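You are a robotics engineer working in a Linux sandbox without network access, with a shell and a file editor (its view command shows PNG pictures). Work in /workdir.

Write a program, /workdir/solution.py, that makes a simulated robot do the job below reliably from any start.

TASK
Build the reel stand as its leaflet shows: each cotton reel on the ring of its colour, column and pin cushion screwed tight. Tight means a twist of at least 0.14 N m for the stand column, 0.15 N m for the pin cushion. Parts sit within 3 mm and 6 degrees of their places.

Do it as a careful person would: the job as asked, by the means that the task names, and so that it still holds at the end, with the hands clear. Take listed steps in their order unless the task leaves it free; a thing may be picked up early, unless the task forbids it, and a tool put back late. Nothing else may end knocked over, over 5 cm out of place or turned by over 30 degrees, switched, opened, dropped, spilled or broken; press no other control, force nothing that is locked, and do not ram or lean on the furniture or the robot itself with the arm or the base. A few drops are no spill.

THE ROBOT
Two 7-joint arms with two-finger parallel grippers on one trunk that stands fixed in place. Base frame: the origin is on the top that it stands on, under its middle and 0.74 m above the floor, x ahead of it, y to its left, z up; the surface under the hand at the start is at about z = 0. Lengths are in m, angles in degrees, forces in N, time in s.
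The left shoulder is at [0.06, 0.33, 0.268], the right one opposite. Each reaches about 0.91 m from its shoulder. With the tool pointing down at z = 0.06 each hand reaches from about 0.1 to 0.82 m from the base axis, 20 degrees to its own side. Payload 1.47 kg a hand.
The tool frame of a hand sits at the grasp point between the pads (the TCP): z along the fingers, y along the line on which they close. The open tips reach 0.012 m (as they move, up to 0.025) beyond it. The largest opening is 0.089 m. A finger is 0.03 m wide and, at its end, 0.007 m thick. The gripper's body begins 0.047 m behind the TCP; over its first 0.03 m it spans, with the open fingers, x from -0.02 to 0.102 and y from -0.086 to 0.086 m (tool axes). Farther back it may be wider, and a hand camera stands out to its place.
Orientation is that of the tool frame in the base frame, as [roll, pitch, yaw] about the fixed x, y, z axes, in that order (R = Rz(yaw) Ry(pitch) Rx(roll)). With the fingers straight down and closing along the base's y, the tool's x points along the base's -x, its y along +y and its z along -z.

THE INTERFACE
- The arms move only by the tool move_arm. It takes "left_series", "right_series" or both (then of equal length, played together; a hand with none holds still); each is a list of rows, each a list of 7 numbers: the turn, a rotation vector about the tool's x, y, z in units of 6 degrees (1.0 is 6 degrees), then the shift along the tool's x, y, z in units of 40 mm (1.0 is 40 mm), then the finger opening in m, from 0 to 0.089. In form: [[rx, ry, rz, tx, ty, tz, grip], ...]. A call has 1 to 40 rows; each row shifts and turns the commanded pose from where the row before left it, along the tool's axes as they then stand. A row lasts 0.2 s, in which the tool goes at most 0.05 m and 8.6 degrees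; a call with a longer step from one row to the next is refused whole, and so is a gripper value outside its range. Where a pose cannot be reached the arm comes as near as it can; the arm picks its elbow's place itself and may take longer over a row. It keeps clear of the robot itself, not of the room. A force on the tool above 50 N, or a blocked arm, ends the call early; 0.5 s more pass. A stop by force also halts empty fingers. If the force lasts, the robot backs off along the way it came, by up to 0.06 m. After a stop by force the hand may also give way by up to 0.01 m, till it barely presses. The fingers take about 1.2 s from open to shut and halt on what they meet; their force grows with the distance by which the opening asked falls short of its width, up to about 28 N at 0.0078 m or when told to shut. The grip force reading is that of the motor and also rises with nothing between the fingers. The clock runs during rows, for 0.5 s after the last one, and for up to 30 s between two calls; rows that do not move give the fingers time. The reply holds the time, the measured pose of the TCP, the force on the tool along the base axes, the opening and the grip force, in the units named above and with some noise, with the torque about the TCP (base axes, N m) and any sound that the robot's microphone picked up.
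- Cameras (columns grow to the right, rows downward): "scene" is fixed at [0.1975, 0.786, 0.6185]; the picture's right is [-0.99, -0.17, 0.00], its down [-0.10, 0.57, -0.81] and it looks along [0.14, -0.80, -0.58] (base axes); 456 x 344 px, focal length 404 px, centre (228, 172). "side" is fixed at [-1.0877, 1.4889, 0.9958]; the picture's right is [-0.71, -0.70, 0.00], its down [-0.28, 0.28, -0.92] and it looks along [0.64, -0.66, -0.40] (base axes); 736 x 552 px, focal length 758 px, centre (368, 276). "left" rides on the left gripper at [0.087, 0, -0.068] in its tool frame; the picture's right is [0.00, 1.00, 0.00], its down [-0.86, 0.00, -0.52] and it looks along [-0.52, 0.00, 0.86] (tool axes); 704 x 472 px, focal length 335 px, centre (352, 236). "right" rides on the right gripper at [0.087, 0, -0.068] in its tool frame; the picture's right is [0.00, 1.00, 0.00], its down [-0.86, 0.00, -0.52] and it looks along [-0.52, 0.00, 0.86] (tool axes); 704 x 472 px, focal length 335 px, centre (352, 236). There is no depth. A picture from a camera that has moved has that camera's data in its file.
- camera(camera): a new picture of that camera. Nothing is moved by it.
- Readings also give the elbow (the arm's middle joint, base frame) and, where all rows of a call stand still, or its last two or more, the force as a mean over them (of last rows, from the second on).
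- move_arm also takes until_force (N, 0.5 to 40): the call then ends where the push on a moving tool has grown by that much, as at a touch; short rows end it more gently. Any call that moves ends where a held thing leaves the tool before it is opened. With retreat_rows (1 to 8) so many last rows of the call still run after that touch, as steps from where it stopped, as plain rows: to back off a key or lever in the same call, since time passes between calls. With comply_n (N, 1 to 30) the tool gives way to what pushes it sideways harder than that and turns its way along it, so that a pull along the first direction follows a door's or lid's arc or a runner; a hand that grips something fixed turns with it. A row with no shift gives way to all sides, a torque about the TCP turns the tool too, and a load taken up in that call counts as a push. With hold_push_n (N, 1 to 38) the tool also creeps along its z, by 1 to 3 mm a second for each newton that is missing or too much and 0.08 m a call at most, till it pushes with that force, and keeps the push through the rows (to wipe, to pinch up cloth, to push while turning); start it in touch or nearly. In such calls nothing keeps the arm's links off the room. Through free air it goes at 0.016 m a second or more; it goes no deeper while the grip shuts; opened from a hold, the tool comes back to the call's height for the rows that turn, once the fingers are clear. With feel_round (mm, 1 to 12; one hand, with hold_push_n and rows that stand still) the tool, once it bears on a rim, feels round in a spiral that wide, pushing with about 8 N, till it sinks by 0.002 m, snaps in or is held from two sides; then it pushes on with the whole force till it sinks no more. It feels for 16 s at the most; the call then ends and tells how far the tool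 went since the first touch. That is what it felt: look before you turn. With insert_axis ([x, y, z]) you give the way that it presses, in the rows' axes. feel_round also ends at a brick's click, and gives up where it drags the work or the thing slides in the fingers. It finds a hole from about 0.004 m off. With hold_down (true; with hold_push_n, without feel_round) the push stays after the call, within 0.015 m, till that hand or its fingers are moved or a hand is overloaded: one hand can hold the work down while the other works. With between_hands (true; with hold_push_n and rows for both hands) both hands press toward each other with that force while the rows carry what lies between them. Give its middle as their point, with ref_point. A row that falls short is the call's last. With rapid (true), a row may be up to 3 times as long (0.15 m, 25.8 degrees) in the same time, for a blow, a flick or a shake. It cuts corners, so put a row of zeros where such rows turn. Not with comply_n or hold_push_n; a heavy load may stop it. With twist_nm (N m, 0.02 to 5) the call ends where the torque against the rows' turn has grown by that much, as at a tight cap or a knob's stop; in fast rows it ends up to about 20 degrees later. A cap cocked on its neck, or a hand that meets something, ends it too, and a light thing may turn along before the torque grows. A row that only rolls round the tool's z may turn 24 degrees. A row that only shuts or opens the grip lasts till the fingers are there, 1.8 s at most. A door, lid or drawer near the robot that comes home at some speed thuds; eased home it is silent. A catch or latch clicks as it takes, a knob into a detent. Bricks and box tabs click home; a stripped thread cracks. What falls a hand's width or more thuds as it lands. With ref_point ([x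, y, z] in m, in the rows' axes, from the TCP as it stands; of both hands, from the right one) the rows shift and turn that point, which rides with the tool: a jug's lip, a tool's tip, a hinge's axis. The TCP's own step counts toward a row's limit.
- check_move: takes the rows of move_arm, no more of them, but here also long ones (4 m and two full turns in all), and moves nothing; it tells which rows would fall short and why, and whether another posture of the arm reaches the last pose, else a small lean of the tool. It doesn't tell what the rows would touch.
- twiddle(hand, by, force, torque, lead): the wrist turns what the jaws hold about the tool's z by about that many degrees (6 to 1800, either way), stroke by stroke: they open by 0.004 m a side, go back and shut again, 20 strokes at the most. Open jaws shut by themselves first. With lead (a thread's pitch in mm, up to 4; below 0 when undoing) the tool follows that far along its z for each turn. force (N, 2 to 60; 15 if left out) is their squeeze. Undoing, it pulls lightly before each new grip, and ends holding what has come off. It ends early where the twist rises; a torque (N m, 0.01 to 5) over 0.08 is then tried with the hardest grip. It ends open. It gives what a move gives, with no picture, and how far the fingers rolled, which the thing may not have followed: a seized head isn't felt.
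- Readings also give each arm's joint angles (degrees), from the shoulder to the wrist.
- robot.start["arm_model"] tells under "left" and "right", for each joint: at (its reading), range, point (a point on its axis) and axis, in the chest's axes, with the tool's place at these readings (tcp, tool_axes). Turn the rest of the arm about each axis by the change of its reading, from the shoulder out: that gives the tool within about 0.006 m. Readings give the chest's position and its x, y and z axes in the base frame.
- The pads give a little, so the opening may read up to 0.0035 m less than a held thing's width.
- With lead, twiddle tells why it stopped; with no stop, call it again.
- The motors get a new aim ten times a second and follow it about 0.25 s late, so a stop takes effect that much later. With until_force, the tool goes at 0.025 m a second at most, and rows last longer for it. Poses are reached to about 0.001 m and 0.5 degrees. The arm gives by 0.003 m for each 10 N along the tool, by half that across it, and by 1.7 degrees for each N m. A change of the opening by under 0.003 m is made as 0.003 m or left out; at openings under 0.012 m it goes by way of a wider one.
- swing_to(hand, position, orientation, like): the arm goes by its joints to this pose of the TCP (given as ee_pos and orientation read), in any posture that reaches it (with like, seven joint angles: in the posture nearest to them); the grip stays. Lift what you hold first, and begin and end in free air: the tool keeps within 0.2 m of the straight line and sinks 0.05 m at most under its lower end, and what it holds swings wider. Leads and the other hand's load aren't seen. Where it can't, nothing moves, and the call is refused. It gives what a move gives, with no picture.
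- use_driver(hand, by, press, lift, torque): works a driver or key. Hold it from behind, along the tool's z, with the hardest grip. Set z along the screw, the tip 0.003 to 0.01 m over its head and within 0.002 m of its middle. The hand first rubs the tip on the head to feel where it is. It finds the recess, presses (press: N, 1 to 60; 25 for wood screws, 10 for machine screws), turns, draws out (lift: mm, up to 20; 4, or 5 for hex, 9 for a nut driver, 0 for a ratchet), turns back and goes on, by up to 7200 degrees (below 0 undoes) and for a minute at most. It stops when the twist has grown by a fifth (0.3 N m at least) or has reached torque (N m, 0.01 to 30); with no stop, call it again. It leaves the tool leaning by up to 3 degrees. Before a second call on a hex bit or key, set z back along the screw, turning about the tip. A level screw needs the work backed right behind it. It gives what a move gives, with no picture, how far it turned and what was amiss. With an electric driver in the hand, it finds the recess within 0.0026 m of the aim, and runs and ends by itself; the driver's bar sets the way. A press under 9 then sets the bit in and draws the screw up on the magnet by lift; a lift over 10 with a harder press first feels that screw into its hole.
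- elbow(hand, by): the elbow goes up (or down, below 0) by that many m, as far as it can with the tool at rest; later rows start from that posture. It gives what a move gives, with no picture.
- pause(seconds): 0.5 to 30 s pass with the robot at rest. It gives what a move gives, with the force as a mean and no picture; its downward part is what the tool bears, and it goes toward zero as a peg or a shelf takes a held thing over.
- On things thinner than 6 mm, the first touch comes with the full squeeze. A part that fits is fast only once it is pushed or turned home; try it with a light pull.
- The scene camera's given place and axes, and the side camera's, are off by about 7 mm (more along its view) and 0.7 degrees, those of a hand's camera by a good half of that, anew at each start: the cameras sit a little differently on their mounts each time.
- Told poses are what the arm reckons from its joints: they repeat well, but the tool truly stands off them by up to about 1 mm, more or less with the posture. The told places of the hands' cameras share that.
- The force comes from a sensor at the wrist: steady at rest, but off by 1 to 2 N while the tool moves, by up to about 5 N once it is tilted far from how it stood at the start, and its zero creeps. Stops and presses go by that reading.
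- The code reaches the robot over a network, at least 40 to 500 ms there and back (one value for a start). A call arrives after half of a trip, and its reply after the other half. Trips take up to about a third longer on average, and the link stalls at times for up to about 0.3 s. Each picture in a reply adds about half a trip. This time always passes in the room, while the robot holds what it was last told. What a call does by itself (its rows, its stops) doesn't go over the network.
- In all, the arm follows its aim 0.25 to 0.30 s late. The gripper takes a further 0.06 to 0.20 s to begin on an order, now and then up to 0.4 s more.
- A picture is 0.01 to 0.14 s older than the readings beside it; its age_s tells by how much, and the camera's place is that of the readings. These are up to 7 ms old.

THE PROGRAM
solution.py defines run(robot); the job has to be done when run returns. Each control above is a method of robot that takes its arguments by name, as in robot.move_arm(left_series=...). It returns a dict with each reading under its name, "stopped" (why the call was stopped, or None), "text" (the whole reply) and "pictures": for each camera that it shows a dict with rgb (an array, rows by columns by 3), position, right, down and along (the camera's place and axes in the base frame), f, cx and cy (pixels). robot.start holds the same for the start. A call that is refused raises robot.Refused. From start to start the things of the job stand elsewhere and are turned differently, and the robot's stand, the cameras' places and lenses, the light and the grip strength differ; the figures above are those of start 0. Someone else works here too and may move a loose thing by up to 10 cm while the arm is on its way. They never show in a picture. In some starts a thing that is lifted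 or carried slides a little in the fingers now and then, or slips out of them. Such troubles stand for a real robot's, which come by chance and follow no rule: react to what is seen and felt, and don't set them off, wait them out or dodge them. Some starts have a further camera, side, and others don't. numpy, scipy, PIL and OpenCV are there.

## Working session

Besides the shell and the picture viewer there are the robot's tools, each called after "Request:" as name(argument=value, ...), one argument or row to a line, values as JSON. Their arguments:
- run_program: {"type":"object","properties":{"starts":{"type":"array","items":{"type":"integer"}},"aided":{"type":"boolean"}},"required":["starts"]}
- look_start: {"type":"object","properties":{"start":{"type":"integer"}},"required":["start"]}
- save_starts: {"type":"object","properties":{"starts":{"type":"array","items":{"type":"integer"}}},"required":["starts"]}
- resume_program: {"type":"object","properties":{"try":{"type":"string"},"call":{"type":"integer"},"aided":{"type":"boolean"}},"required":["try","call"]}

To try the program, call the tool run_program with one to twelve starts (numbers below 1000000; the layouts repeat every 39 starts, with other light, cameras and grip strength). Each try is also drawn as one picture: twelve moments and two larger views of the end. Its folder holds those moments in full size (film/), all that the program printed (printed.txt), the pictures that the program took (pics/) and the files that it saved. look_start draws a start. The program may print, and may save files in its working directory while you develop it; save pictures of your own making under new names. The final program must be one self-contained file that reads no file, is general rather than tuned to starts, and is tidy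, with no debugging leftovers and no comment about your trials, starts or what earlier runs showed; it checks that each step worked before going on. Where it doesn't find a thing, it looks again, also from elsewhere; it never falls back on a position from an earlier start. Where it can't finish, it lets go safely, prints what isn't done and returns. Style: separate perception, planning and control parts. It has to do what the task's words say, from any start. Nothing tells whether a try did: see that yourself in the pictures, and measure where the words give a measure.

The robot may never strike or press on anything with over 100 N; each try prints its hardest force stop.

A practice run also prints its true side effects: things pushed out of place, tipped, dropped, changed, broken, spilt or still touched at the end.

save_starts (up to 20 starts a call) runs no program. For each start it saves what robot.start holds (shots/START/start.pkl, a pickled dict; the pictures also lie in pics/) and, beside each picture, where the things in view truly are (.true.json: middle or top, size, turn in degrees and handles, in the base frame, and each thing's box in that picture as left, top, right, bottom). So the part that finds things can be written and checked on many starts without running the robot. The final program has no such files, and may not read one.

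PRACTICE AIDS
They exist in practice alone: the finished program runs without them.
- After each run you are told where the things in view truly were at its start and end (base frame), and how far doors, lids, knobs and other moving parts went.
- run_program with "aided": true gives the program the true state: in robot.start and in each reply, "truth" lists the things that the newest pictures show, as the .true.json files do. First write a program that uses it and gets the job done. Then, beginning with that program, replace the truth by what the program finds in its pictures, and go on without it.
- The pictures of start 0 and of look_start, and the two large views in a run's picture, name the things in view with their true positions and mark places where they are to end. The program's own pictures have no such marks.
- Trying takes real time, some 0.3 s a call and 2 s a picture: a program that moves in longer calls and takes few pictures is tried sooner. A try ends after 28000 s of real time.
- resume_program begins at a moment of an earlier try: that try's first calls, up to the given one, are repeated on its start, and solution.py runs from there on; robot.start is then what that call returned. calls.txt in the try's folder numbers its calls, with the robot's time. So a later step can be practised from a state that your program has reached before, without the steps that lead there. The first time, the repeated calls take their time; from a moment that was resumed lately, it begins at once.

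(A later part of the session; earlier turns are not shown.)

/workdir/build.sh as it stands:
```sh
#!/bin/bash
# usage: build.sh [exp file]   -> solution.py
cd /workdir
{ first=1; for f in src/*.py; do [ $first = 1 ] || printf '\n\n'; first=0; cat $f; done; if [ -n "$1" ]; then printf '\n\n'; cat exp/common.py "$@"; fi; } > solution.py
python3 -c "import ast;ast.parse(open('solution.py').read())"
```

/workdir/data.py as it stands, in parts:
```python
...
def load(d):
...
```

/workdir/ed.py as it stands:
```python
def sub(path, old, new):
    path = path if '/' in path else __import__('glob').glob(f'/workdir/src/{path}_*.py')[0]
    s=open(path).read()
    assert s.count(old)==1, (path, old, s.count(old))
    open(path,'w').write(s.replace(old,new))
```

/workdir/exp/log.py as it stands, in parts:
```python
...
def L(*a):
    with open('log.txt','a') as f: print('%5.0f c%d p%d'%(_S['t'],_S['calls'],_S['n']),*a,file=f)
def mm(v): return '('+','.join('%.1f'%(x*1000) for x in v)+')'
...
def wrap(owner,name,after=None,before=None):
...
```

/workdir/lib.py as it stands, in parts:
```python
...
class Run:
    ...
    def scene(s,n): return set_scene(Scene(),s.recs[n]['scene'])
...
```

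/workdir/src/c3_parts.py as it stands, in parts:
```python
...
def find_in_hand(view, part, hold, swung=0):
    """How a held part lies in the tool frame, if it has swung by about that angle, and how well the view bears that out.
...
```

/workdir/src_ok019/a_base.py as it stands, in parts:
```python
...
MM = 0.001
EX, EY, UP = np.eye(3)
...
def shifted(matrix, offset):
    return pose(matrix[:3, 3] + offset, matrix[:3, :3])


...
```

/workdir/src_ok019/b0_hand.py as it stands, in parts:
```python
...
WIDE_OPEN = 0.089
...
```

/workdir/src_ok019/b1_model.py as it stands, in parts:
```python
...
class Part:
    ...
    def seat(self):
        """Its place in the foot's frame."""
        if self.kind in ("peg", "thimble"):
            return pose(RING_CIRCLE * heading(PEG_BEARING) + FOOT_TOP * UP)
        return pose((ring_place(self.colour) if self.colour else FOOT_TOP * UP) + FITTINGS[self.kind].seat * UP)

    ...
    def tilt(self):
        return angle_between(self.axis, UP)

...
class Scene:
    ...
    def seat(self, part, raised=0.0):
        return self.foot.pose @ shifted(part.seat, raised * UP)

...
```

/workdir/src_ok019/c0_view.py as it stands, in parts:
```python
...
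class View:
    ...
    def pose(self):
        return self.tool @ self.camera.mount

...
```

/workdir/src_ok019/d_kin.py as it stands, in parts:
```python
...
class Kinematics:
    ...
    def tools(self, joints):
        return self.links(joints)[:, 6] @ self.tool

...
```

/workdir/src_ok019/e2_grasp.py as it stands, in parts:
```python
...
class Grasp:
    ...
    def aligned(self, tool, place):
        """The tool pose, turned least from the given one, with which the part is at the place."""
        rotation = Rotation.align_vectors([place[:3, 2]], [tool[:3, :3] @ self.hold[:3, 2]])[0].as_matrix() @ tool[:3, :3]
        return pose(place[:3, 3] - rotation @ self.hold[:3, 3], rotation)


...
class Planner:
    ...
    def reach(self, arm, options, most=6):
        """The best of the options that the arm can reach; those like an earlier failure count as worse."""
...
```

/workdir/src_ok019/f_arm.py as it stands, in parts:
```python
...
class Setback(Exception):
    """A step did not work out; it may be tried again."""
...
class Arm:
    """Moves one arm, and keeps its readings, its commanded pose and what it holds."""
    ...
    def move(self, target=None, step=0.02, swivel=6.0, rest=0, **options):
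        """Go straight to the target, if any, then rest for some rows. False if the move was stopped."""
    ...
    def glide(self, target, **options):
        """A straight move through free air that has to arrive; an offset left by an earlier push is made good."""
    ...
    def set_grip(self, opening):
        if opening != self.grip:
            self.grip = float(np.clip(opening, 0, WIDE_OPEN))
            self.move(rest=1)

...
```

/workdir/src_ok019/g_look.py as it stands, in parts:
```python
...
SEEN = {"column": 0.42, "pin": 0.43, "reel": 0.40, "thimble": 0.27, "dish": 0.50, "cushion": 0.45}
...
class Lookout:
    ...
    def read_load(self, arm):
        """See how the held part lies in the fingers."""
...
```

```bash
cd /workdir; export OMP_NUM_THREADS=1 OPENBLAS_NUM_THREADS=1; cp src_ok019/c3_parts.py src/c3_parts.py; cat > t_tmp.py <<'E'
from ed import sub
sub('g','''        hold, match = find_in_hand(view, part, arm.grasp.hold)
        if match > SEEN[part.kind] - 0.15:
''','''        hold, match = find_in_hand(view, part, arm.grasp.hold)
        if match < SEEN[part.kind] - 0.25:
            raise Setback("it has turned in the fingers")
        if match > SEEN[part.kind] - 0.15:
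''')
sub('h','''        """Put the load on a free place of the board, at the given tilt."""''','''        """Put the load on a free place of the board, at the given tilt; it is let go where it first touches."""''')
sub('h','''        self.lookout.read_load(arm)
        tool = arm.grasp.aligned(reach.tool, meant)
        arm.glide(shifted(tool, 8 * MM * UP), step=0.012)
        arm.move(shifted(tool, -8 * MM * UP), step=MM, until_force=3.5)
''','''        with suppress(Setback):
            self.lookout.read_load(arm)
        tool = arm.grasp.aligned(reach.tool, meant)
        if arm.move(shifted(tool, 8 * MM * UP), step=0.004, swivel=3, until_force=6):
            arm.move(shifted(tool, -8 * MM * UP), step=MM, until_force=3.5)
''')
sub('h','''            arm.glide(arm.grasp.aligned(arm.aim, scene.seat(part, fitting.entry + 12 * MM)), step=0.008, rest=1)
''','''            arm.glide(arm.grasp.aligned(arm.aim, scene.seat(part, fitting.entry + 12 * MM)), step=0.005, rest=1, until_force=10)
''')
E
python3 t_tmp.py; cat src/e1_plan.py; sed -n 140,300p src/b1_model.py
```

```text
# =============================================================================
# Planning: free space, postures and ways
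# =============================================================================

ARMS_APART = 0.037  # the robot does not let its arms come nearer to each other


def post_distance(points, x, y, radius, top):
    over = np.stack([np.hypot(points[..., 0] - x, points[..., 1] - y) - radius, points[..., 2] - top], -1)
    return np.linalg.norm(np.maximum(over, 0), axis=-1) + np.minimum(over.max(-1), 0)


def mast_distance(points):
    return np.minimum.reduce([
        post_distance(points, -0.01, 0, 0.049, 0.05), post_distance(points, -0.01, 0, 0.036, 0.09),
        box_distance(points - [-0.03, 0, 0.095], np.array([0.092, 0.03, 0.013])),
        rod_distance(points, [-0.005, 0, 0.1], [-0.18, 0, 0.83], 0.02)])


def pedestal_distance(points, shoulder):
    return np.minimum.reduce([post_distance(points, shoulder[0], shoulder[1], 0.065, 0.012),
                              post_distance(points, shoulder[0], shoulder[1], 0.052, shoulder[2] + 0.05)])


def placed(poses, balls):
    """Spheres of a frame at each of its poses: (poses, spheres, 4)."""
    centres = np.einsum("nab,sb->nsa", poses[:, :3, :3], balls[:, :3]) + poses[:, None, :3, 3]
    return np.concatenate([centres, np.broadcast_to(balls[:, 3:], centres.shape[:2] + (1,))], -1)


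def sphere_gap(balls, others):
    gaps = np.linalg.norm(balls[:, :, None, :3] - others[:, :3], axis=-1) - balls[:, :, None, 3] - others[:, 3]
    return gaps.min((1, 2))


class Space:
    """Tells how far a hand, its load and its arm stay from everything else."""

    def __init__(self, scene, arms):
        self.scene, self.arms = scene, arms

    def room_gap(self, balls, ignore=(), floor=True):
        centres, radii = balls[..., :3], balls[..., 3]
        gap = (centres[..., 2] - radii).min(1) + (0 if floor else 1)
        low, high = centres.min((0, 1)), centres.max((0, 1))
        for thing in self.scene.things(but=ignore) + ([self.scene.board] if floor and self.scene.board else []):
            if isinstance(thing, Part):
                apart = np.linalg.norm(thing.middle - np.clip(thing.middle, low, high))
                if apart > thing.shape.bound + radii.max() + 0.04:
                    continue
            gap = np.minimum(gap, (thing.distance(centres) - radii).min(1))
        return gap

    def stand_gap(self, balls):
        centres = balls[..., :3]
        nearest = np.minimum.reduce([mast_distance(centres)] + [
            pedestal_distance(centres, arm.kinematics.shoulder) for arm in self.arms.values()])
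        return (nearest - balls[..., 3]).min(1)

    def robot_hulls(self, arm):
        """Convex bodies round what the arm's camera may see of the robot, but for its own hand."""
        other = self.other(arm)
        hulls = [np.vstack([each.kinematics.shoulder * [1, 1, k] + 0.068 * spokes(1, 0.5) for k in (0, 1.2)])
                 for each in self.arms.values()]
        hulls += [np.vstack([[-0.01, 0, z] + 0.052 * spokes(1, 0.5) for z in (0, 0.1)]),
                  grid([-0.125, 0.065], [-0.032, 0.032], [0.08, 0.11]),
                  carry(other.pose, grid([-0.06, 0.115], [-0.06, 0.06], [-0.2, -0.047])),
                  carry(other.pose, grid([-0.02, 0.02], [-0.08, 0.08], [-0.05, 0.025]))]
        return hulls

    def other(self, arm):
        return next(each for each in self.arms.values() if each is not arm)

    def hand_gap(self, tools, opening, ignore=(), floor=True):
        """Clearance of the hand at each tool pose; without floor, the fingers may come close to that."""
        tools = np.asarray(tools).reshape(-1, 4, 4)
        fingers, palm = placed(tools, finger_spheres(opening)), placed(tools, PALM + [0, 0, 0, 2 * MM])
        return np.minimum.reduce([self.room_gap(fingers, ignore, floor), self.room_gap(palm, ignore),
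                                  self.stand_gap(np.hstack([fingers, palm])) - 8 * MM])

    def arm_gap(self, arm, joints):
        """Clearance of the arm from the room, and of arm and hand from the robot, its other arm waiting."""
        body, links = arm.kinematics.body(joints), arm.kinematics.link_of
        palm = placed(arm.kinematics.tools(joints), PALM)
        fingers = placed(arm.kinematics.tools(joints), finger_spheres(WIDE_OPEN)[::4])
        other = self.other(arm)
        other_hand = np.vstack([PALM, finger_spheres(WIDE_OPEN)[::4]])
        others = np.vstack([other.kinematics.body(other.waiting)[0],
                            placed(other.kinematics.tools(other.waiting), other_hand)[0]])
        folded = np.linalg.norm(palm[:, :, None, :3] - body[:, None, links <= 1, :3], axis=-1) \
            - palm[:, :, None, 3] - body[:, None, links <= 1, 3]
        return np.minimum.reduce([
            self.room_gap(body[:, links >= 2]), self.stand_gap(body[:, links >= 4]),
            (mast_distance(body[..., :3]) - body[..., 3]).min(1),
            sphere_gap(np.hstack([body, palm]), others) - ARMS_APART, folded.min((1, 2)),
            (pedestal_distance(fingers[..., :3], other.kinematics.shoulder) - fingers[..., 3]).min(1) - ARMS_APART])

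    def postures(self, arm, tools, start=None):
        """The best chain of postures through the tool poses, with its cost; None if there is none."""
        kinematics = arm.kinematics
        joints = kinematics.seeds(tools[0]) if start is None else start[None]
        cost, chain = np.zeros(len(joints)), []
        for tool in tools:
            before, (joints, reached) = joints, kinematics.solve(tool, joints)
            if chain:
                reached &= np.abs(joints - before).max(1) < 1.6
            gap = self.arm_gap(arm, joints)
            reached &= gap > 8 * MM
            if not reached.any():
                return None
            chain = [link[reached] for link in chain + [joints]]
            joints = chain[-1]
            cramped = (np.maximum(0, 0.04 - gap[reached]) / 0.025) ** 2
            cost = np.maximum(cost[reached], kinematics.awkwardness(joints) + cramped)
        cost = cost + 0.04 * np.abs(chain[0] - arm.joints).max(1)
        best = cost.argmin()
        return [link[best] for link in chain], float(cost[best])

    def sweep_gap(self, arm, start, end):
        """Least clearance on a swing, less the margin that the uncertain middle of a swing needs."""
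        span = np.abs(end - start).max()
        share = np.linspace(0, 1, int(span / 0.06) + 3)
        joints = start + share[:, None] * (end - start)
        tools = arm.kinematics.tools(joints)
        balls = np.vstack([finger_spheres(arm.opening), PALM] + ([arm.load_spheres()] if arm.load else []))
        balls = placed(tools, balls)
        gaps = np.array([self.room_gap(balls, [arm.load]), self.stand_gap(balls), self.arm_gap(arm, joints) + 15 * MM])
        margin = np.minimum(25 * MM, 0.06 * span * np.minimum(share, 1 - share))
        cramped_start = np.minimum(0, gaps[:, :1] - 6 * MM) * np.clip(2 - 2.5 * share, 0, 1)
        return float((gaps - margin - cramped_start).min())

    def legs(self, arm, start, end):
        """The postures that cut a swing into legs on which the tool keeps near a straight line, as the robot demands."""
        points = arm.kinematics.tools(np.linspace(start, end, 33))[:, :3, 3]
        strays = np.linalg.norm(points - np.linspace(points[0], points[-1], 33), axis=1).max()
        if strays < 0.17 and points[:, 2].min() > min(points[0, 2], points[-1, 2]) - 0.04:
            return [end]
        return self.legs(arm, start, (start + end) / 2) + self.legs(arm, (start + end) / 2, end)

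    def _raised(self, arm, joints):
        """Free postures above the given one, with the tool turned the same."""
        kinematics = arm.kinematics
        tool = kinematics.tools(joints)[0]
        offsets = [0.05 * UP, 0.12 * UP, 0.22 * UP] + [rise * UP + out * side for side in (EX, EY, -EX, -EY)
                                                       for rise, out in ((0.04, 0.05), (0.14, 0.11))]
        targets = np.array([shifted(tool, offset) for offset in offsets])
        raised, reached = kinematics.solve(targets, np.tile(joints, (len(targets), 1)))
        return list(raised[reached & (self.arm_gap(arm, raised) > 0) & (self.hand_gap(targets, arm.opening, [arm.load]) > 0)])

    def way(self, arm, goal, barred=()):
        """Postures to swing through to the goal, the goal included; None if no free way is found.

        barred lists pairs of postures between which the arm will not swing."""
        def free_legs(first, second):
            legs = self.legs(arm, first, second)
            refused = any(np.abs(np.subtract(pair, [first, legs[0]])).max() < 0.05 for pair in barred)
            return legs if not refused and self.sweep_gap(arm, first, second) > 0 else []

        start = arm.joints
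        if len(free_legs(start, goal)) == 1:
            return [goal]
        nodes = [start, goal] + self._raised(arm, start) + self._raised(arm, goal) + list(arm.trail)
        for share in (0.5, 0.33, 0.67):
            middle = start + share * (goal - start)
            for bend, elbow, wrist in ((-0.2, 2.0, 1.4), (-0.5, 2.1, 1.6)):
                nodes.append(np.array([middle[0], bend, middle[2] / 2, elbow, middle[4] / 2, wrist, middle[6]]))
        length, checked = np.abs(np.array(nodes)[:, None] - np.array(nodes)).max(-1) + 0.6, {}
        while True:
            distances, parents = dijkstra(length, indices=0, return_predecessors=True)
            if not np.isfinite(distances[1]):
                return None
            path = [1]
            while path[0] != 0:
                path.insert(0, parents[path[0]])
            swings = list(zip(path, path[1:]))
            first, second = next((swing for swing in swings if swing not in checked), (0, 0))
            if first == second:
                return [posture for swing in swings for posture in checked[swing]]
            legs = checked[first, second] = free_legs(nodes[first], nodes[second])
            length[first, second] += 5 * (len(legs) - 1) if legs else np.inf

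    @property
    def middle(self):
        return carry(self.pose, self.shape.middle)

    @property
    def tilt(self):
        return angle_between(self.axis, UP)

    def at(self, height):
        return self.pose[:3, 3] + height * self.axis

    def distance(self, points):
        return self.shape.distance(carry(inverse(self.pose), points))

    def hull(self):
        return carry(self.pose, self.shape.rings(16))

    def hides(self, eye, points):
        """Which points lie behind the part for the eye."""
        ranges = np.linalg.norm(points - eye, axis=1)
        rays, offset, bound = (points - eye) / ranges[:, None], self.middle - eye, self.shape.bound
        nearest = rays @ offset
        near = (offset @ offset - nearest ** 2 < bound ** 2) & (nearest - bound < ranges)
        if near.any():
            depths = np.minimum(nearest[near, None] + np.linspace(-bound, bound, 24), ranges[near, None] - 3 * MM)
            near[near] = self.distance(eye + depths[..., None] * rays[near, None]).min(1) < 0.5 * MM
        return near


def box_distance(points, half):
    over = np.abs(points) - half
    return np.linalg.norm(np.maximum(over, 0), axis=-1) + np.minimum(over.max(-1), 0)


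@dataclass(eq=False)
class Box:
    """A box with its origin in the middle of its underside."""
    pose: np.ndarray
    size: np.ndarray

    def distance(self, points):
        return box_distance(carry(inverse(self.pose), points) - self.size * UP / 2, self.size / 2)

    def hull(self):
        return carry(self.pose, self.size * grid([-0.5, 0.5], [-0.5, 0.5], [0, 1]))

    def hides(self, eye, points):
        to_box = inverse(self.pose)
        return ray_hits_box(carry(to_box, eye), carry(to_box, points), self.size * [-0.5, -0.5, 0] + MM,
                            self.size * [0.5, 0.5, 1] - MM)


@dataclass(eq=False)
class Leaflet:
    """The easel, with its origin in the middle of its front edge and x toward its back."""
    pose: np.ndarray

    def distance(self, points):
        local = carry(inverse(self.pose), points)
        return np.maximum(box_distance(local - LEAFLET_SIZE * [0.5, 0, 0.5], LEAFLET_SIZE / 2), local @ LEAFLET_NORMAL)

    def hull(self):
        return carry(self.pose, np.vstack([np.linspace(LEAFLET_FACE[0], LEAFLET_FACE[3], 9),
                                           np.linspace(LEAFLET_FACE[1], LEAFLET_FACE[2], 9),
                                           LEAFLET_FACE[:2] + LEAFLET_SIZE[0] * EX]))

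    def hides(self, eye, points):
        start, ends = carry(inverse(self.pose), eye), carry(inverse(self.pose), points)
        before, behind = start @ LEAFLET_NORMAL, np.minimum(ends @ LEAFLET_NORMAL, 0)
        crossing = start + (before / (before - behind))[:, None] * (ends - start)
        return (behind < 0) & (abs(crossing[:, 1]) < LEAFLET_SIZE[1] / 2) & (crossing[:, 2] < LEAFLET_SIZE[2])


@dataclass(eq=False)
class Scene:
    """All that is known of the table."""
    board: Box = None
    block: Box = None
    leaflet: Leaflet = None
    foot: Part = None
    parts: list = field(default_factory=list)

    def things(self, but=()):
        """All that stands on the table or the board."""
        known = [self.block, self.leaflet, self.foot] + [part for part in self.parts if not part.lost]
        return [thing for thing in known if thing and thing not in but]

    def all(self, kind):
        return [part for part in self.parts if part.kind == kind]

    def stand(self):
        """The foot and what is on it already."""
        return [self.foot] + [part for part in self.parts if part.fitted]

    def seat(self, part, raised=0.0):
        return self.foot.pose @ shifted(part.seat, raised * UP)

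    def move_foot(self, place):
        self.foot.pose = place
        for part in self.stand()[1:]:
            part.pose = self.seat(part)

    def move_block(self, block):
        for pin in filter(self.stored, self.parts):
            pin.pose = block.pose @ inverse(self.block.pose) @ pin.pose
        self.block = block

    def pin_places(self):
        """Where pins stand in their block."""
        return [self.block.pose @ pose([0, k * PIN_SPACING, BLOCK_SIZE[2] - PIN_DEPTH_IN_BLOCK]) for k in range(-2, 3)]

    def frame(self):
        """The four strips of the board's wooden frame."""
        length, width, height = BOARD_SIZE
        return [Box(self.board.pose @ pose(side * (BOARD_SIZE - BOARD_FRAME) / 2 * across), np.array(size))
                for across, size in ((EX, (BOARD_FRAME, width, height)), (EY, (length, BOARD_FRAME, height)))
                for side in (-1, 1)]

    def stored(self, part):
        """Whether the part is a pin that stands in the block."""
        return part.kind == "pin" and not part.lost and part.tilt < 12 and self.block.distance(part.at(5 * MM)) < 0

    def loose(self):
        """The parts that lie about."""
        return [part for part in self.parts if not (part.fitted or part.lost or self.stored(part))]

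    def on_mate(self, part):
        """Whether the part has gone some way onto its mate."""
        offset = carry(inverse(self.seat(part)), part.at(0))
        return np.hypot(*offset[:2]) < 3.5 * MM and offset[2] < FITTINGS[part.kind].entry - 3 * MM and part.tilt < 8

    def inside_board(self, points):
        """How far the points lie inside the board's edge, seen from above."""
        return -box_distance(carry(inverse(self.board.pose), points)[..., :2], BOARD_SIZE[:2] / 2)

    def likelihood(self, points):
        """Parts are mostly on the board or close by."""
        return np.clip(1.3 + 2.5 * self.inside_board(points), 0.5, 1)

    def levelled(self, place):
        """The foot's pose if it lies flat there."""
        return pose([*place[:2, 3], BOARD_SIZE[2] * (self.inside_board(place[:3, 3]) > 0)], axes_along(UP, place[:3, 0]))

    def floor(self, points, margin=0.0):
        """Height of the table, the board or the foot under the points; the board counts as wider by the margin."""
        on_board = (np.abs(carry(inverse(self.board.pose), points)[..., :2]) < BOARD_SIZE[:2] / 2 + margin).all(-1)
        top = self.foot.at(FOOT_TOP)
        on_foot = ((points[..., :2] - top[:2]) ** 2).sum(-1) < (self.foot.shape.radius - 2 * MM) ** 2
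        return np.where(on_foot, top[2], on_board * BOARD_SIZE[2])
```

```bash
cd /workdir; for f in runs/01[4-9]*/log.txt runs/020*/log.txt; do grep -B1 "reply.*left the tool" $f | cut -c1-120 | sed "s|^|$(echo $f | cut -d/ -f2) |" | grep -v '^[^ ]* --' | sed "s/\['hand', 'position', 'orientation', 'like'\]/swing/"; done; cat exp/common.py | head -40
```

```text
014_start0   844 c402 p92 gripped blue reel op 0.0296
014_start0   846 c403 p92   reply right [] (440.0,19.2,119.0) op 0.0000 F [ 0.6 -1.  -0.7] stopped in row 5 (right hand): the held 
016_start4   648 c302 p67 shut right (429.6,-314.2,59.0) op 0.0300
016_start4   651 c304 p67   reply right swing (426.2,-136.0,170.7) op 0.0000 F [-1.6  4.7  1.
017_start12  1044 c432 p91 shut left (181.3,-153.9,59.4) op 0.0300
017_start12  1046 c433 p91   reply left [] (181.4,-153.6,119.1) op 0.0000 F [ 0.  -0.7 -0.1] stopped in row 5 (left hand): the held 
017_start8   190 c101 p27 shut left (313.6,256.8,98.1) op 0.0291
017_start8   196 c103 p27   reply left swing (335.6,57.0,179.4) op 0.0000 F [-0.7 -0.5  0.4] 
017_start8   410 c151 p35 shut right (417.8,110.9,90.0) op 0.0081
017_start8   411 c152 p35   reply right [] (418.0,111.2,150.6) op 0.0000 F [ 0.1 -0.3  0. ] stopped in row 5 (right hand): the held
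017_start8   734 c326 p67 RECOVER Setback('there is no free way for the arm') ['mount', 'set_down', 'approach', 'travel']
017_start8   748 c329 p67   reply left swing (288.6,195.9,111.4) op 0.0000 F [-0.4 -0.6  0.7]
018_start19   262 c136 p35 shut right (528.0,75.1,30.6) op 0.0283
018_start19   271 c139 p35   reply right swing (278.2,-4.8,105.1) op 0.0000 F [ 0.1 -0.6  0.1]
018_start28   599 c257 p56 shut left (397.3,174.8,89.7) op 0.0079
018_start28   606 c259 p56   reply left swing (287.5,-25.5,214.0) op 0.0000 F [-1.1 -0.8 -0.1]
018_start37   210 c96 p26 shut left (270.2,300.9,37.5) op 0.0288
018_start37   215 c98 p26   reply left swing (464.4,260.3,315.5) op 0.0000 F [-0.3  0.1 -0.3] 
019_start19   304 c158 p39 shut right (267.4,4.3,38.5) op 0.0283
019_start19   307 c159 p39   reply right [] (267.4,4.3,99.2) op 0.0000 F [ 0.3 -1.7 -0.3] stopped in row 5 (right hand): the held th
019_start28   955 c456 p107 shut right (444.2,-150.3,58.2) op 0.0300
019_start28   958 c458 p107   reply right swing (444.7,-149.7,119.2) op 0.0000 F [ 0.6  1.1 -0
019_start37   265 c123 p30 shut right (403.3,-35.7,38.2) op 0.0288
019_start37   268 c125 p30   reply right swing (397.7,-56.4,231.9) op 0.0000 F [5.  1.7 7.9] s
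020_start401   895 c448 p101 shut right (360.7,-296.7,39.9) op 0.0193
020_start401   898 c450 p101   reply right swing (359.5,-152.3,147.6) op 0.0000 F [-0.6  2.4  2
020_start415   148 c79 p23 shut right (210.7,249.7,38.9) op 0.0296
020_start415   153 c81 p23   reply right swing (269.7,210.4,94.4) op 0.0000 F [ 0.3  0.4 -0.4] 
# ---- development helpers
import pickle, json, re, time as _time, traceback
np.set_printoptions(precision=4, suppress=True, linewidth=160)
KINDS={'round stand foot':'foot','reel pin':'pin','cotton reel':'reel','steel thimble':'thimble','button dish':'dish','stand column':'column','pin cushion':'cushion'}
def note(arm):
    return [l for l in arm.reply['text'].split('\n') if not re.match(r'(left|right)[_ ]|chest|time',l)]
def true_part(t,azimuth=None):
    k=KINDS[t['name']]; c=np.array(t['centre'])
    az=t['yaw'] if azimuth is None else azimuth
    a=heading(az)*np.sin(np.radians(t['tilt']))+UP*np.cos(np.radians(t['tilt']))
    R=axes_along(a,heading(t['yaw']+90))
    return Part(k,pose(c-a*t['size'][2]/2,R))
def true_scene(things):
    sc=Scene()
    sc.parts=[true_part(t) for t in things if t['name'] in KINDS]
    sc.foot=sc.all('foot')[0]; sc.parts.remove(sc.foot)
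    pins=sorted(sc.all('pin'),key=lambda p:p.pose[1,3]); mid=pins[2].pose[:3,3]; d=unit(pins[-1].pose[:3,3]-pins[0].pose[:3,3])
    R=turn(UP,bearing(d)-90)
    sc.block=Box(pose([mid[0],mid[1],0.009],R),BLOCK_SIZE)
    sc.board=Box(pose(mid*[1,1,0]-R@[0.075,0.205,0],R),BOARD_SIZE)
    lf=[t for t in things if 'leaflet' in t['name']]
    if lf:
        R2=turn(UP,lf[0]['yaw']+90); sc.leaflet=Leaflet(pose(np.array(lf[0]['centre'])*[1,1,0]-R2@[0.0965,0,0],R2))
    else: sc.leaflet=Leaflet(pose(carry(sc.board.pose,[0.165,-0.03,0])))
    return sc
def scene_state(sc):
    return dict(board=sc.board and sc.board.pose,block=sc.block and sc.block.pose,leaflet=sc.leaflet and sc.leaflet.pose,foot=sc.foot and sc.foot.pose,parts=[(p.kind,p.pose,p.colour,p.fitted) for p in sc.parts])
def set_scene(sc,s):
    if s['board'] is not None: sc.board,sc.block,sc.leaflet,sc.foot=Box(s['board'],BOARD_SIZE),Box(s['block'],BLOCK_SIZE),Leaflet(s['leaflet']),Part('foot',s['foot'])
    sc.parts[:]=[Part(*p) for p in s['parts']]
    return sc
```

```bash
cd /workdir; cat > exp/drop.py <<'E'
# ---- development: let go of loads at random, to practise the recovery
_D=dict(rng=None,plan=None,lifts={},armed=False)
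_swing0=Arm.swing
def _armed(r,h,plan,part):
    if _D['rng'] is None:
        _D['rng']=rng=np.random.default_rng(int(abs(h.lookout.arms['left'].robot.start['left_ee_pos'][0])*1e4))
        _D['plan']={('pin',int(rng.integers(5))),('reel',int(rng.integers(5))),(str(rng.choice(['thimble','dish','cushion','pin','column'])),0)}
        L('DROPPLAN',_D['plan'])
    k=_D['lifts'].get(part.kind,0); _D['lifts'][part.kind]=k+1
    _D['armed']=(part.kind,k) in _D['plan']
wrap(Handler,'take',_armed)
def _swing(self,target,joints):
    if self.load and _D['armed'] and np.linalg.norm(target[:3,3]-self.pose[:3,3])>0.03:
        _D['armed']=False
        q=self.joints+_D['rng'].uniform(0.15,1.0)*(joints-self.joints)
        _swing0(self,self.kinematics.tools(q)[0],q)
        L('DROP',self.load.name,mm(self.pose[:3,3]))
        self.set_grip(min(self.opening+0.012,WIDE_OPEN)); self.set_grip(0.0)
        raise Setback('dropped on purpose')
    _swing0(self,target,joints)
Arm.swing=_swing
E
./build.sh exp/log.py exp/drop.py
```

```text
(no output)
```

Request:
run_program(
  starts=[417,419,422,423,424,425,428],
  aided=true,
)

```text
start 417: the program ran to its end; ended at 1976 s after 756 calls; force stops 0; side effects: none; picture: runs/021_start417/film.png
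truly, at the start (base frame, m): round stand foot middle [0.336, -0.166, 0.03], turned -94.0 degrees; reel pin middle [0.43, 0.113, 0.049], turned -94.0 degrees; cotton reel middle [0.413, -0.414, 0.031], turned -3.0 degrees; reel pin middle [0.427, 0.073, 0.049], turned -94.0 degrees; cotton reel middle [0.214, -0.476, 0.031], turned -51.0 degrees; reel pin middle [0.425, 0.033, 0.049], turned -94.0 degrees; cotton reel middle [0.45, -0.165, 0.031], turned 68.0 degrees; reel pin middle [0.422, -0.007, 0.049], turned -94.0 degrees; cotton reel middle [0.222, -0.22, 0.031], turned -74.0 degrees; reel pin middle [0.419, -0.046, 0.049], turned -94.0 degrees; cotton reel middle [0.287, -0.418, 0.031], turned 85.0 degrees; steel thimble middle [0.46, -0.257, 0.02], turned -23.0 degrees; button dish middle [0.204, 0.038, 0.018], turned -174.0 degrees; stand column middle [0.257, 0.143, 0.024], turned -175.0 degrees; pin cushion middle [0.405, -0.464, 0.038], turned 10.0 degrees; pin block middle [0.425, 0.033, 0.021], turned -94.0 degrees
truly, at the end (base frame, m): round stand foot middle [0.336, -0.166, 0.03], turned -94.0 degrees; reel pin middle [0.306, -0.21, 0.053], turned 160.0 degrees; cotton reel middle [0.312, -0.118, 0.057], turned 28.0 degrees; reel pin middle [0.359, -0.214, 0.053], turned -94.0 degrees; cotton reel middle [0.366, -0.121, 0.057], turned 83.0 degrees; reel pin middle [0.39, -0.169, 0.053], turned -32.0 degrees; cotton reel middle [0.389, -0.169, 0.057], turned 72.0 degrees; reel pin middle [0.366, -0.121, 0.053], turned -159.0 degrees; cotton reel middle [0.36, -0.214, 0.057], turned 126.0 degrees; reel pin middle [0.312, -0.117, 0.053], turned -140.0 degrees; cotton reel middle [0.306, -0.21, 0.057], turned -42.0 degrees; steel thimble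 middle [0.282, -0.162, 0.046], turned 20.0 degrees; button dish middle [0.336, -0.166, 0.137], turned -170.0 degrees; stand column middle [0.336, -0.166, 0.09], turned -176.0 degrees; pin cushion middle [0.336, -0.166, 0.161], turned 55.0 degrees
Setback with the column: there is no free way for the arm.
Setback with the pin for the yellow ring: dropped on purpose.
Setback with the yellow reel: dropped on purpose.
Setback with the thimble: dropped on purpose.
Setback with the cushion: there is no free way for the arm.
The reel stand is built.
robot time 1976 calls 756 pics 148 cpu 272

start 419: the program ran to its end; ended at 1487 s after 675 calls; force stops 0; side effects: none; picture: runs/021_start419/film.png
truly, at the start (base frame, m): round stand foot middle [0.192, -0.061, 0.029], turned -5.0 degrees; reel pin middle [0.427, 0.211, 0.049], turned -93.0 degrees; cotton reel middle [0.382, -0.099, 0.031], turned 82.0 degrees; reel pin middle [0.425, 0.171, 0.049], turned -93.0 degrees; cotton reel middle [0.431, -0.003, 0.031], turned 128.0 degrees; reel pin middle [0.423, 0.131, 0.049], turned -93.0 degrees; cotton reel middle [0.156, -0.295, 0.014], turned 97.0 degrees; reel pin middle [0.421, 0.091, 0.049], turned -93.0 degrees; cotton reel middle [0.464, -0.111, 0.031], turned 19.0 degrees; reel pin middle [0.419, 0.051, 0.049], turned -93.0 degrees; cotton reel middle [0.265, -0.383, 0.031], turned 178.0 degrees; steel thimble middle [0.431, -0.294, 0.02], turned 39.0 degrees; button dish middle [0.204, 0.226, 0.017], turned -8.0 degrees; stand column middle [0.354, 0.051, 0.025], turned 49.0 degrees; pin cushion middle [0.395, -0.355, 0.038], turned -163.0 degrees; reel stand leaflet middle [0.61, -0.12, 0.133], turned -90.0 degrees
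truly, at the end (base frame, m): round stand foot middle [0.237, -0.064, 0.03], turned -6.0 degrees; reel pin middle [0.281, -0.096, 0.053], turned -79.0 degrees; cotton reel middle [0.188, -0.085, 0.057], turned -143.0 degrees; reel pin middle [0.286, -0.042, 0.053], turned -17.0 degrees; cotton reel middle [0.194, -0.031, 0.057], turned 158.0 degrees; reel pin middle [0.243, -0.011, 0.053], turned -168.0 degrees; cotton reel middle [0.243, -0.011, 0.057], turned -111.0 degrees; reel pin middle [0.194, -0.032, 0.053], turned -141.0 degrees; cotton reel middle [0.287, -0.042, 0.057], turned 35.0 degrees; reel pin middle [0.188, -0.086, 0.053], turned -47.0 degrees; cotton reel middle [0.282, -0.096, 0.057], turned -123.0 degrees; steel thimble middle [0.231, -0.118, 0.046], turned -111.0 degrees; button dish middle [0.237, -0.065, 0.137], turned -46.0 degrees; stand column middle [0.237, -0.064, 0.09], turned -34.0 degrees; pin cushion middle [0.237, -0.064, 0.161], turned 168.0 degrees
Setback with the pin for the yellow ring: dropped on purpose.
Setback with the green reel: dropped on purpose.
Setback with the dish: dropped on purpose.
The reel stand is built.
robot time 1487 calls 675 pics 144 cpu 97

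start 422: the program ran to its end; ended at 1745 s after 793 calls; force stops 0; side effects: none; picture: runs/021_start422/film.png
truly, at the start (base frame, m): round stand foot middle [0.291, -0.023, 0.03], turned 99.0 degrees; reel pin middle [0.361, 0.301, 0.049], turned -88.0 degrees; cotton reel middle [0.406, -0.247, 0.031], turned 173.0 degrees; reel pin middle [0.362, 0.261, 0.049], turned -88.0 degrees; cotton reel middle [0.419, -0.007, 0.031], turned 127.0 degrees; reel pin middle [0.363, 0.221, 0.049], turned -88.0 degrees; cotton reel middle [0.46, -0.34, 0.014], turned 9.0 degrees; reel pin middle [0.364, 0.181, 0.049], turned -88.0 degrees; cotton reel middle [0.238, -0.349, 0.014], turned 177.0 degrees; reel pin middle [0.366, 0.141, 0.049], turned -88.0 degrees; cotton reel middle [0.159, 0.018, 0.031], turned -63.0 degrees; steel thimble middle [0.294, -0.303, 0.02], turned 108.0 degrees; button dish middle [0.248, 0.208, 0.019], turned -115.0 degrees; stand column middle [0.074, 0.13, 0.016], turned -1.0 degrees; pin cushion middle [0.163, -0.249, 0.038], turned -66.0 degrees; pin block middle [0.363, 0.221, 0.021], turned -88.0 degrees
truly, at the end (base frame, m): round stand foot middle [0.292, -0.024, 0.03], turned 98.0 degrees; reel pin middle [0.312, 0.026, 0.053], turned -37.0 degrees; cotton reel middle [0.326, -0.065, 0.057], turned -112.0 degrees; reel pin middle [0.259, 0.019, 0.053], turned -58.0 degrees; cotton reel middle [0.272, -0.073, 0.057], turned 156.0 degrees; reel pin middle [0.239, -0.031, 0.053], turned -58.0 degrees; cotton reel middle [0.239, -0.031, 0.057], turned -31.0 degrees; reel pin middle [0.272, -0.074, 0.053], turned -118.0 degrees; cotton reel middle [0.259, 0.018, 0.057], turned 33.0 degrees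; reel pin middle [0.326, -0.066, 0.053], turned -109.0 degrees; cotton reel middle [0.311, 0.026, 0.057], turned 103.0 degrees; steel thimble middle [0.346, -0.015, 0.046], turned 78.0 degrees; button dish middle [0.293, -0.024, 0.137], turned 95.0 degrees; stand column middle [0.292, -0.024, 0.09], turned 131.0 degrees; pin cushion middle [0.292, -0.024, 0.161], turned -85.0 degrees
Setback with the pin for the purple ring: dropped on purpose.
Setback with the purple reel: dropped on purpose.
Setback with the dish: dropped on purpose.
The reel stand is built.
robot time 1745 calls 793 pics 169 cpu 127

start 423: the program ran to its end; ended at 1402 s after 654 calls; force stops 0; side effects: none; picture: runs/021_start423/film.png
truly, at the start (base frame, m): round stand foot middle [0.23, 0.049, 0.03], turned 76.0 degrees; reel pin middle [0.414, 0.333, 0.049], turned -90.0 degrees; cotton reel middle [0.312, -0.318, 0.022], turned -85.0 degrees; reel pin middle [0.414, 0.293, 0.049], turned -90.0 degrees; cotton reel middle [0.288, -0.073, 0.031], turned 178.0 degrees; reel pin middle [0.414, 0.253, 0.049], turned -90.0 degrees; cotton reel middle [0.472, -0.14, 0.031], turned -26.0 degrees; reel pin middle [0.414, 0.213, 0.049], turned -90.0 degrees; cotton reel middle [0.171, -0.2, 0.014], turned -100.0 degrees; reel pin middle [0.413, 0.173, 0.049], turned -90.0 degrees; cotton reel middle [0.351, 0.092, 0.031], turned -87.0 degrees; steel thimble middle [0.432, -0.218, 0.02], turned -36.0 degrees; button dish middle [0.284, 0.23, 0.019], turned -111.0 degrees; stand column middle [0.428, 0.096, 0.025], turned -45.0 degrees; pin cushion middle [0.274, -0.148, 0.038], turned 25.0 degrees; reel stand leaflet middle [0.61, 0.03, 0.133], turned -90.0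 degrees
truly, at the end (base frame, m): round stand foot middle [0.25, 0.049, 0.03], turned 75.0 degrees; reel pin middle [0.288, 0.088, 0.053], turned -90.0 degrees; cotton reel middle [0.265, -0.003, 0.057], turned -145.0 degrees; reel pin middle [0.236, 0.101, 0.053], turned 75.0 degrees; cotton reel middle [0.212, 0.011, 0.057], turned 138.0 degrees; reel pin middle [0.198, 0.062, 0.053], turned 169.0 degrees; cotton reel middle [0.199, 0.062, 0.057], turned -116.0 degrees; reel pin middle [0.212, 0.01, 0.053], turned -135.0 degrees; cotton reel middle [0.236, 0.1, 0.057], turned -34.0 degrees; reel pin middle [0.264, -0.003, 0.053], turned -86.0 degrees; cotton reel middle [0.288, 0.088, 0.057], turned -71.0 degrees; steel thimble middle [0.302, 0.036, 0.046], turned 128.0 degrees; button dish middle [0.25, 0.049, 0.137], turned -113.0 degrees; stand column middle [0.25, 0.049, 0.09], turned -18.0 degrees; pin cushion middle [0.25, 0.049, 0.161], turned -11.0 degrees
Setback with the pin for the red ring: dropped on purpose.
Setback with the blue reel: dropped on purpose.
Setback with the dish: dropped on purpose.
The reel stand is built.
robot time 1402 calls 654 pics 143 cpu 78

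start 424: the program ran to its end; ended at 1938 s after 978 calls; force stops 0; side effects: none; picture: runs/021_start424/film.png
truly, at the start (base frame, m): round stand foot middle [0.308, 0.032, 0.03], turned -8.0 degrees; reel pin middle [0.354, 0.333, 0.049], turned -89.0 degrees; cotton reel middle [0.108, 0.152, 0.014], turned -99.0 degrees; reel pin middle [0.354, 0.293, 0.049], turned -89.0 degrees; cotton reel middle [0.15, -0.231, 0.031], turned -3.0 degrees; reel pin middle [0.355, 0.253, 0.049], turned -89.0 degrees; cotton reel middle [0.293, -0.326, 0.022], turned 34.0 degrees; reel pin middle [0.355, 0.213, 0.049], turned -89.0 degrees; cotton reel middle [0.462, -0.226, 0.014], turned 87.0 degrees; reel pin middle [0.356, 0.173, 0.049], turned -89.0 degrees; cotton reel middle [0.349, -0.302, 0.014], turned 172.0 degrees; steel thimble middle [0.184, 0.041, 0.02], turned -93.0 degrees; button dish middle [0.24, 0.257, 0.019], turned 12.0 degrees; stand column middle [0.291, 0.389, 0.016], turned -77.0 degrees; pin cushion middle [0.226, -0.218, 0.038], turned -169.0 degrees; reel stand leaflet middle [0.546, 0.101, 0.133], turned -89.0 degrees
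truly, at the end (base frame, m): round stand foot middle [0.308, 0.032, 0.03], turned -8.0 degrees; reel pin middle [0.351, -0.001, 0.053], turned 155.0 degrees; reel pin middle [0.358, 0.052, 0.053], turned -89.0 degrees; cotton reel middle [0.266, 0.065, 0.057], turned 122.0 degrees; reel pin middle [0.315, 0.086, 0.053], turned -28.0 degrees; cotton reel middle [0.316, 0.086, 0.057], turned -41.0 degrees; reel pin middle [0.265, 0.065, 0.053], turned -45.0 degrees; cotton reel middle [0.358, 0.053, 0.057], turned 164.0 degrees; reel pin middle [0.258, 0.012, 0.053], turned -149.0 degrees; cotton reel middle [0.351, 0.0, 0.057], turned -84.0 degrees; steel thimble middle [0.3, -0.022, 0.046], turned -154.0 degrees; button dish middle [0.308, 0.031, 0.137], turned 11.0 degrees; stand column middle [0.308, 0.032, 0.09], turned -156.0 degrees; pin cushion middle [0.308, 0.032, 0.161], turned 25.0 degrees
Setback with the pin for the purple ring: dropped on purpose.
Setback with the pin for the purple ring: it was not found.
Setback with the pin for the purple ring: the foot is not to be seen.
Setback with the yellow reel: dropped on purpose.
Setback with the cushion: dropped on purpose.
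The reel stand is built.
robot time 1938 calls 978 pics 213 cpu 149

start 425: the program ran to its end; ended at 1394 s after 745 calls; force stops 0; side effects: none; picture: runs/021_start425/film.png
truly, at the start (base frame, m): round stand foot middle [0.261, -0.005, 0.03], turned -83.0 degrees; reel pin middle [0.403, 0.275, 0.049], turned -90.0 degrees; cotton reel middle [0.387, -0.021, 0.031], turned -83.0 degrees; reel pin middle [0.403, 0.235, 0.049], turned -90.0 degrees; cotton reel middle [0.396, -0.361, 0.022], turned 86.0 degrees; reel pin middle [0.403, 0.195, 0.049], turned -90.0 degrees; cotton reel middle [0.235, -0.251, 0.031], turned 17.0 degrees; reel pin middle [0.404, 0.155, 0.049], turned -90.0 degrees; cotton reel middle [0.152, -0.142, 0.014], turned -82.0 degrees; reel pin middle [0.404, 0.115, 0.049], turned -90.0 degrees; cotton reel middle [0.468, -0.082, 0.031], turned 117.0 degrees; steel thimble middle [0.499, -0.362, 0.011], turned 46.0 degrees; button dish middle [0.226, 0.208, 0.019], turned 14.0 degrees; stand column middle [0.239, 0.326, 0.022], turned 14.0 degrees; pin cushion middle [0.407, -0.296, 0.038], turned -101.0 degrees; reel stand leaflet middle [0.612, 0.002, 0.133], turned -91.0 degrees
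truly, at the end (base frame, m): round stand foot middle [0.261, -0.005, 0.03], turned -83.0 degrees; reel pin middle [0.241, -0.055, 0.053], turned -89.0 degrees; cotton reel middle [0.229, 0.038, 0.057], turned 141.0 degrees; reel pin middle [0.294, -0.047, 0.053], turned -89.0 degrees; cotton reel middle [0.731, -0.221, 0.014], turned -56.0 degrees; reel pin middle [0.315, 0.002, 0.053], turned -105.0 degrees; cotton reel middle [0.315, 0.002, 0.057], turned -27.0 degrees; reel pin middle [0.282, 0.045, 0.053], turned -104.0 degrees; cotton reel middle [0.294, -0.048, 0.057], turned 105.0 degrees; reel pin middle [0.229, 0.038, 0.053], turned -104.0 degrees; cotton reel middle [0.24, -0.055, 0.057], turned 138.0 degrees; steel thimble middle [0.499, -0.362, 0.011], turned 46.0 degrees; button dish middle [0.226, 0.208, 0.019], turned 14.0 degrees; stand column middle [0.261, -0.005, 0.09], turned 102.0 degrees; pin cushion middle [0.407, -0.296, 0.038], turned -101.0 degrees
Setback with the pin for the yellow ring: dropped on purpose.
Setback with the yellow reel: dropped on purpose.
Setback with the yellow reel: it was not found.
Setback with the yellow reel: it was not found.
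Setback with the yellow reel: it was not found.
Setback with the yellow reel: it was not found.
Setback with the yellow reel: it was not found.
Not done: the yellow reel, the thimble, the dish, the cushion.
robot time 1394 calls 745 pics 185 cpu 126

start 428: the program ran to its end; ended at 1225 s after 661 calls; force stops 0; side effects: none; picture: runs/021_start428/film.png
truly, at the start (base frame, m): round stand foot middle [0.351, -0.002, 0.03], turned -90.0 degrees; reel pin middle [0.427, 0.283, 0.049], turned -90.0 degrees; cotton reel middle [0.311, -0.294, 0.031], turned 69.0 degrees; reel pin middle [0.427, 0.243, 0.049], turned -90.0 degrees; cotton reel middle [0.214, -0.061, 0.031], turned -127.0 degrees; reel pin middle [0.426, 0.203, 0.049], turned -90.0 degrees; cotton reel middle [0.174, -0.221, 0.014], turned 85.0 degrees; reel pin middle [0.426, 0.163, 0.049], turned -90.0 degrees; cotton reel middle [0.429, -0.132, 0.031], turned -44.0 degrees; reel pin middle [0.426, 0.123, 0.049], turned -90.0 degrees; cotton reel middle [0.468, -0.01, 0.031], turned -130.0 degrees; steel thimble middle [0.319, -0.36, 0.011], turned -165.0 degrees; button dish middle [0.2, 0.233, 0.017], turned 42.0 degrees; stand column middle [0.484, 0.336, 0.02], turned -173.0 degrees; pin cushion middle [0.115, -0.159, 0.028], turned 88.0 degrees; pin block middle [0.426, 0.203, 0.021], turned -90.0 degrees
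truly, at the end (base frame, m): round stand foot middle [0.351, -0.001, 0.03], turned -90.0 degrees; reel pin middle [0.324, -0.048, 0.053], turned 149.0 degrees; cotton reel middle [0.331, 0.034, 0.098], turned 84.0 degrees; reel pin middle [0.378, -0.048, 0.053], turned 180.0 degrees; cotton reel middle [0.377, 0.046, 0.057], turned 83.0 degrees; reel pin middle [0.405, -0.002, 0.053], turned -30.0 degrees; cotton reel middle [0.404, -0.002, 0.057], turned -54.0 degrees; reel pin middle [0.378, 0.046, 0.053], turned 72.0 degrees; cotton reel middle [0.378, -0.048, 0.057], turned -118.0 degrees; reel pin middle [0.322, 0.047, 0.053], turned -106.0 degrees; cotton reel middle [0.323, -0.048, 0.057], turned 140.0 degrees; steel thimble middle [0.319, -0.36, 0.011], turned -165.0 degrees; button dish middle [0.2, 0.233, 0.017], turned 42.0 degrees; stand column middle [0.351, -0.001, 0.09], turned -138.0 degrees; pin cushion middle [0.115, -0.159, 0.028], turned 88.0 degrees
Setback with the pin for the yellow ring: dropped on purpose.
Setback with the red reel: dropped on purpose.
Setback with the red reel: it was not found.
Setback with the red reel: it was not found.
Setback with the red reel: it was not found.
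Setback with the red reel: it was not found.
Setback with the red reel: it was not found.
Not done: the red reel, the thimble, the dish, the cushion.
robot time 1225 calls 661 pics 161 cpu 106
```

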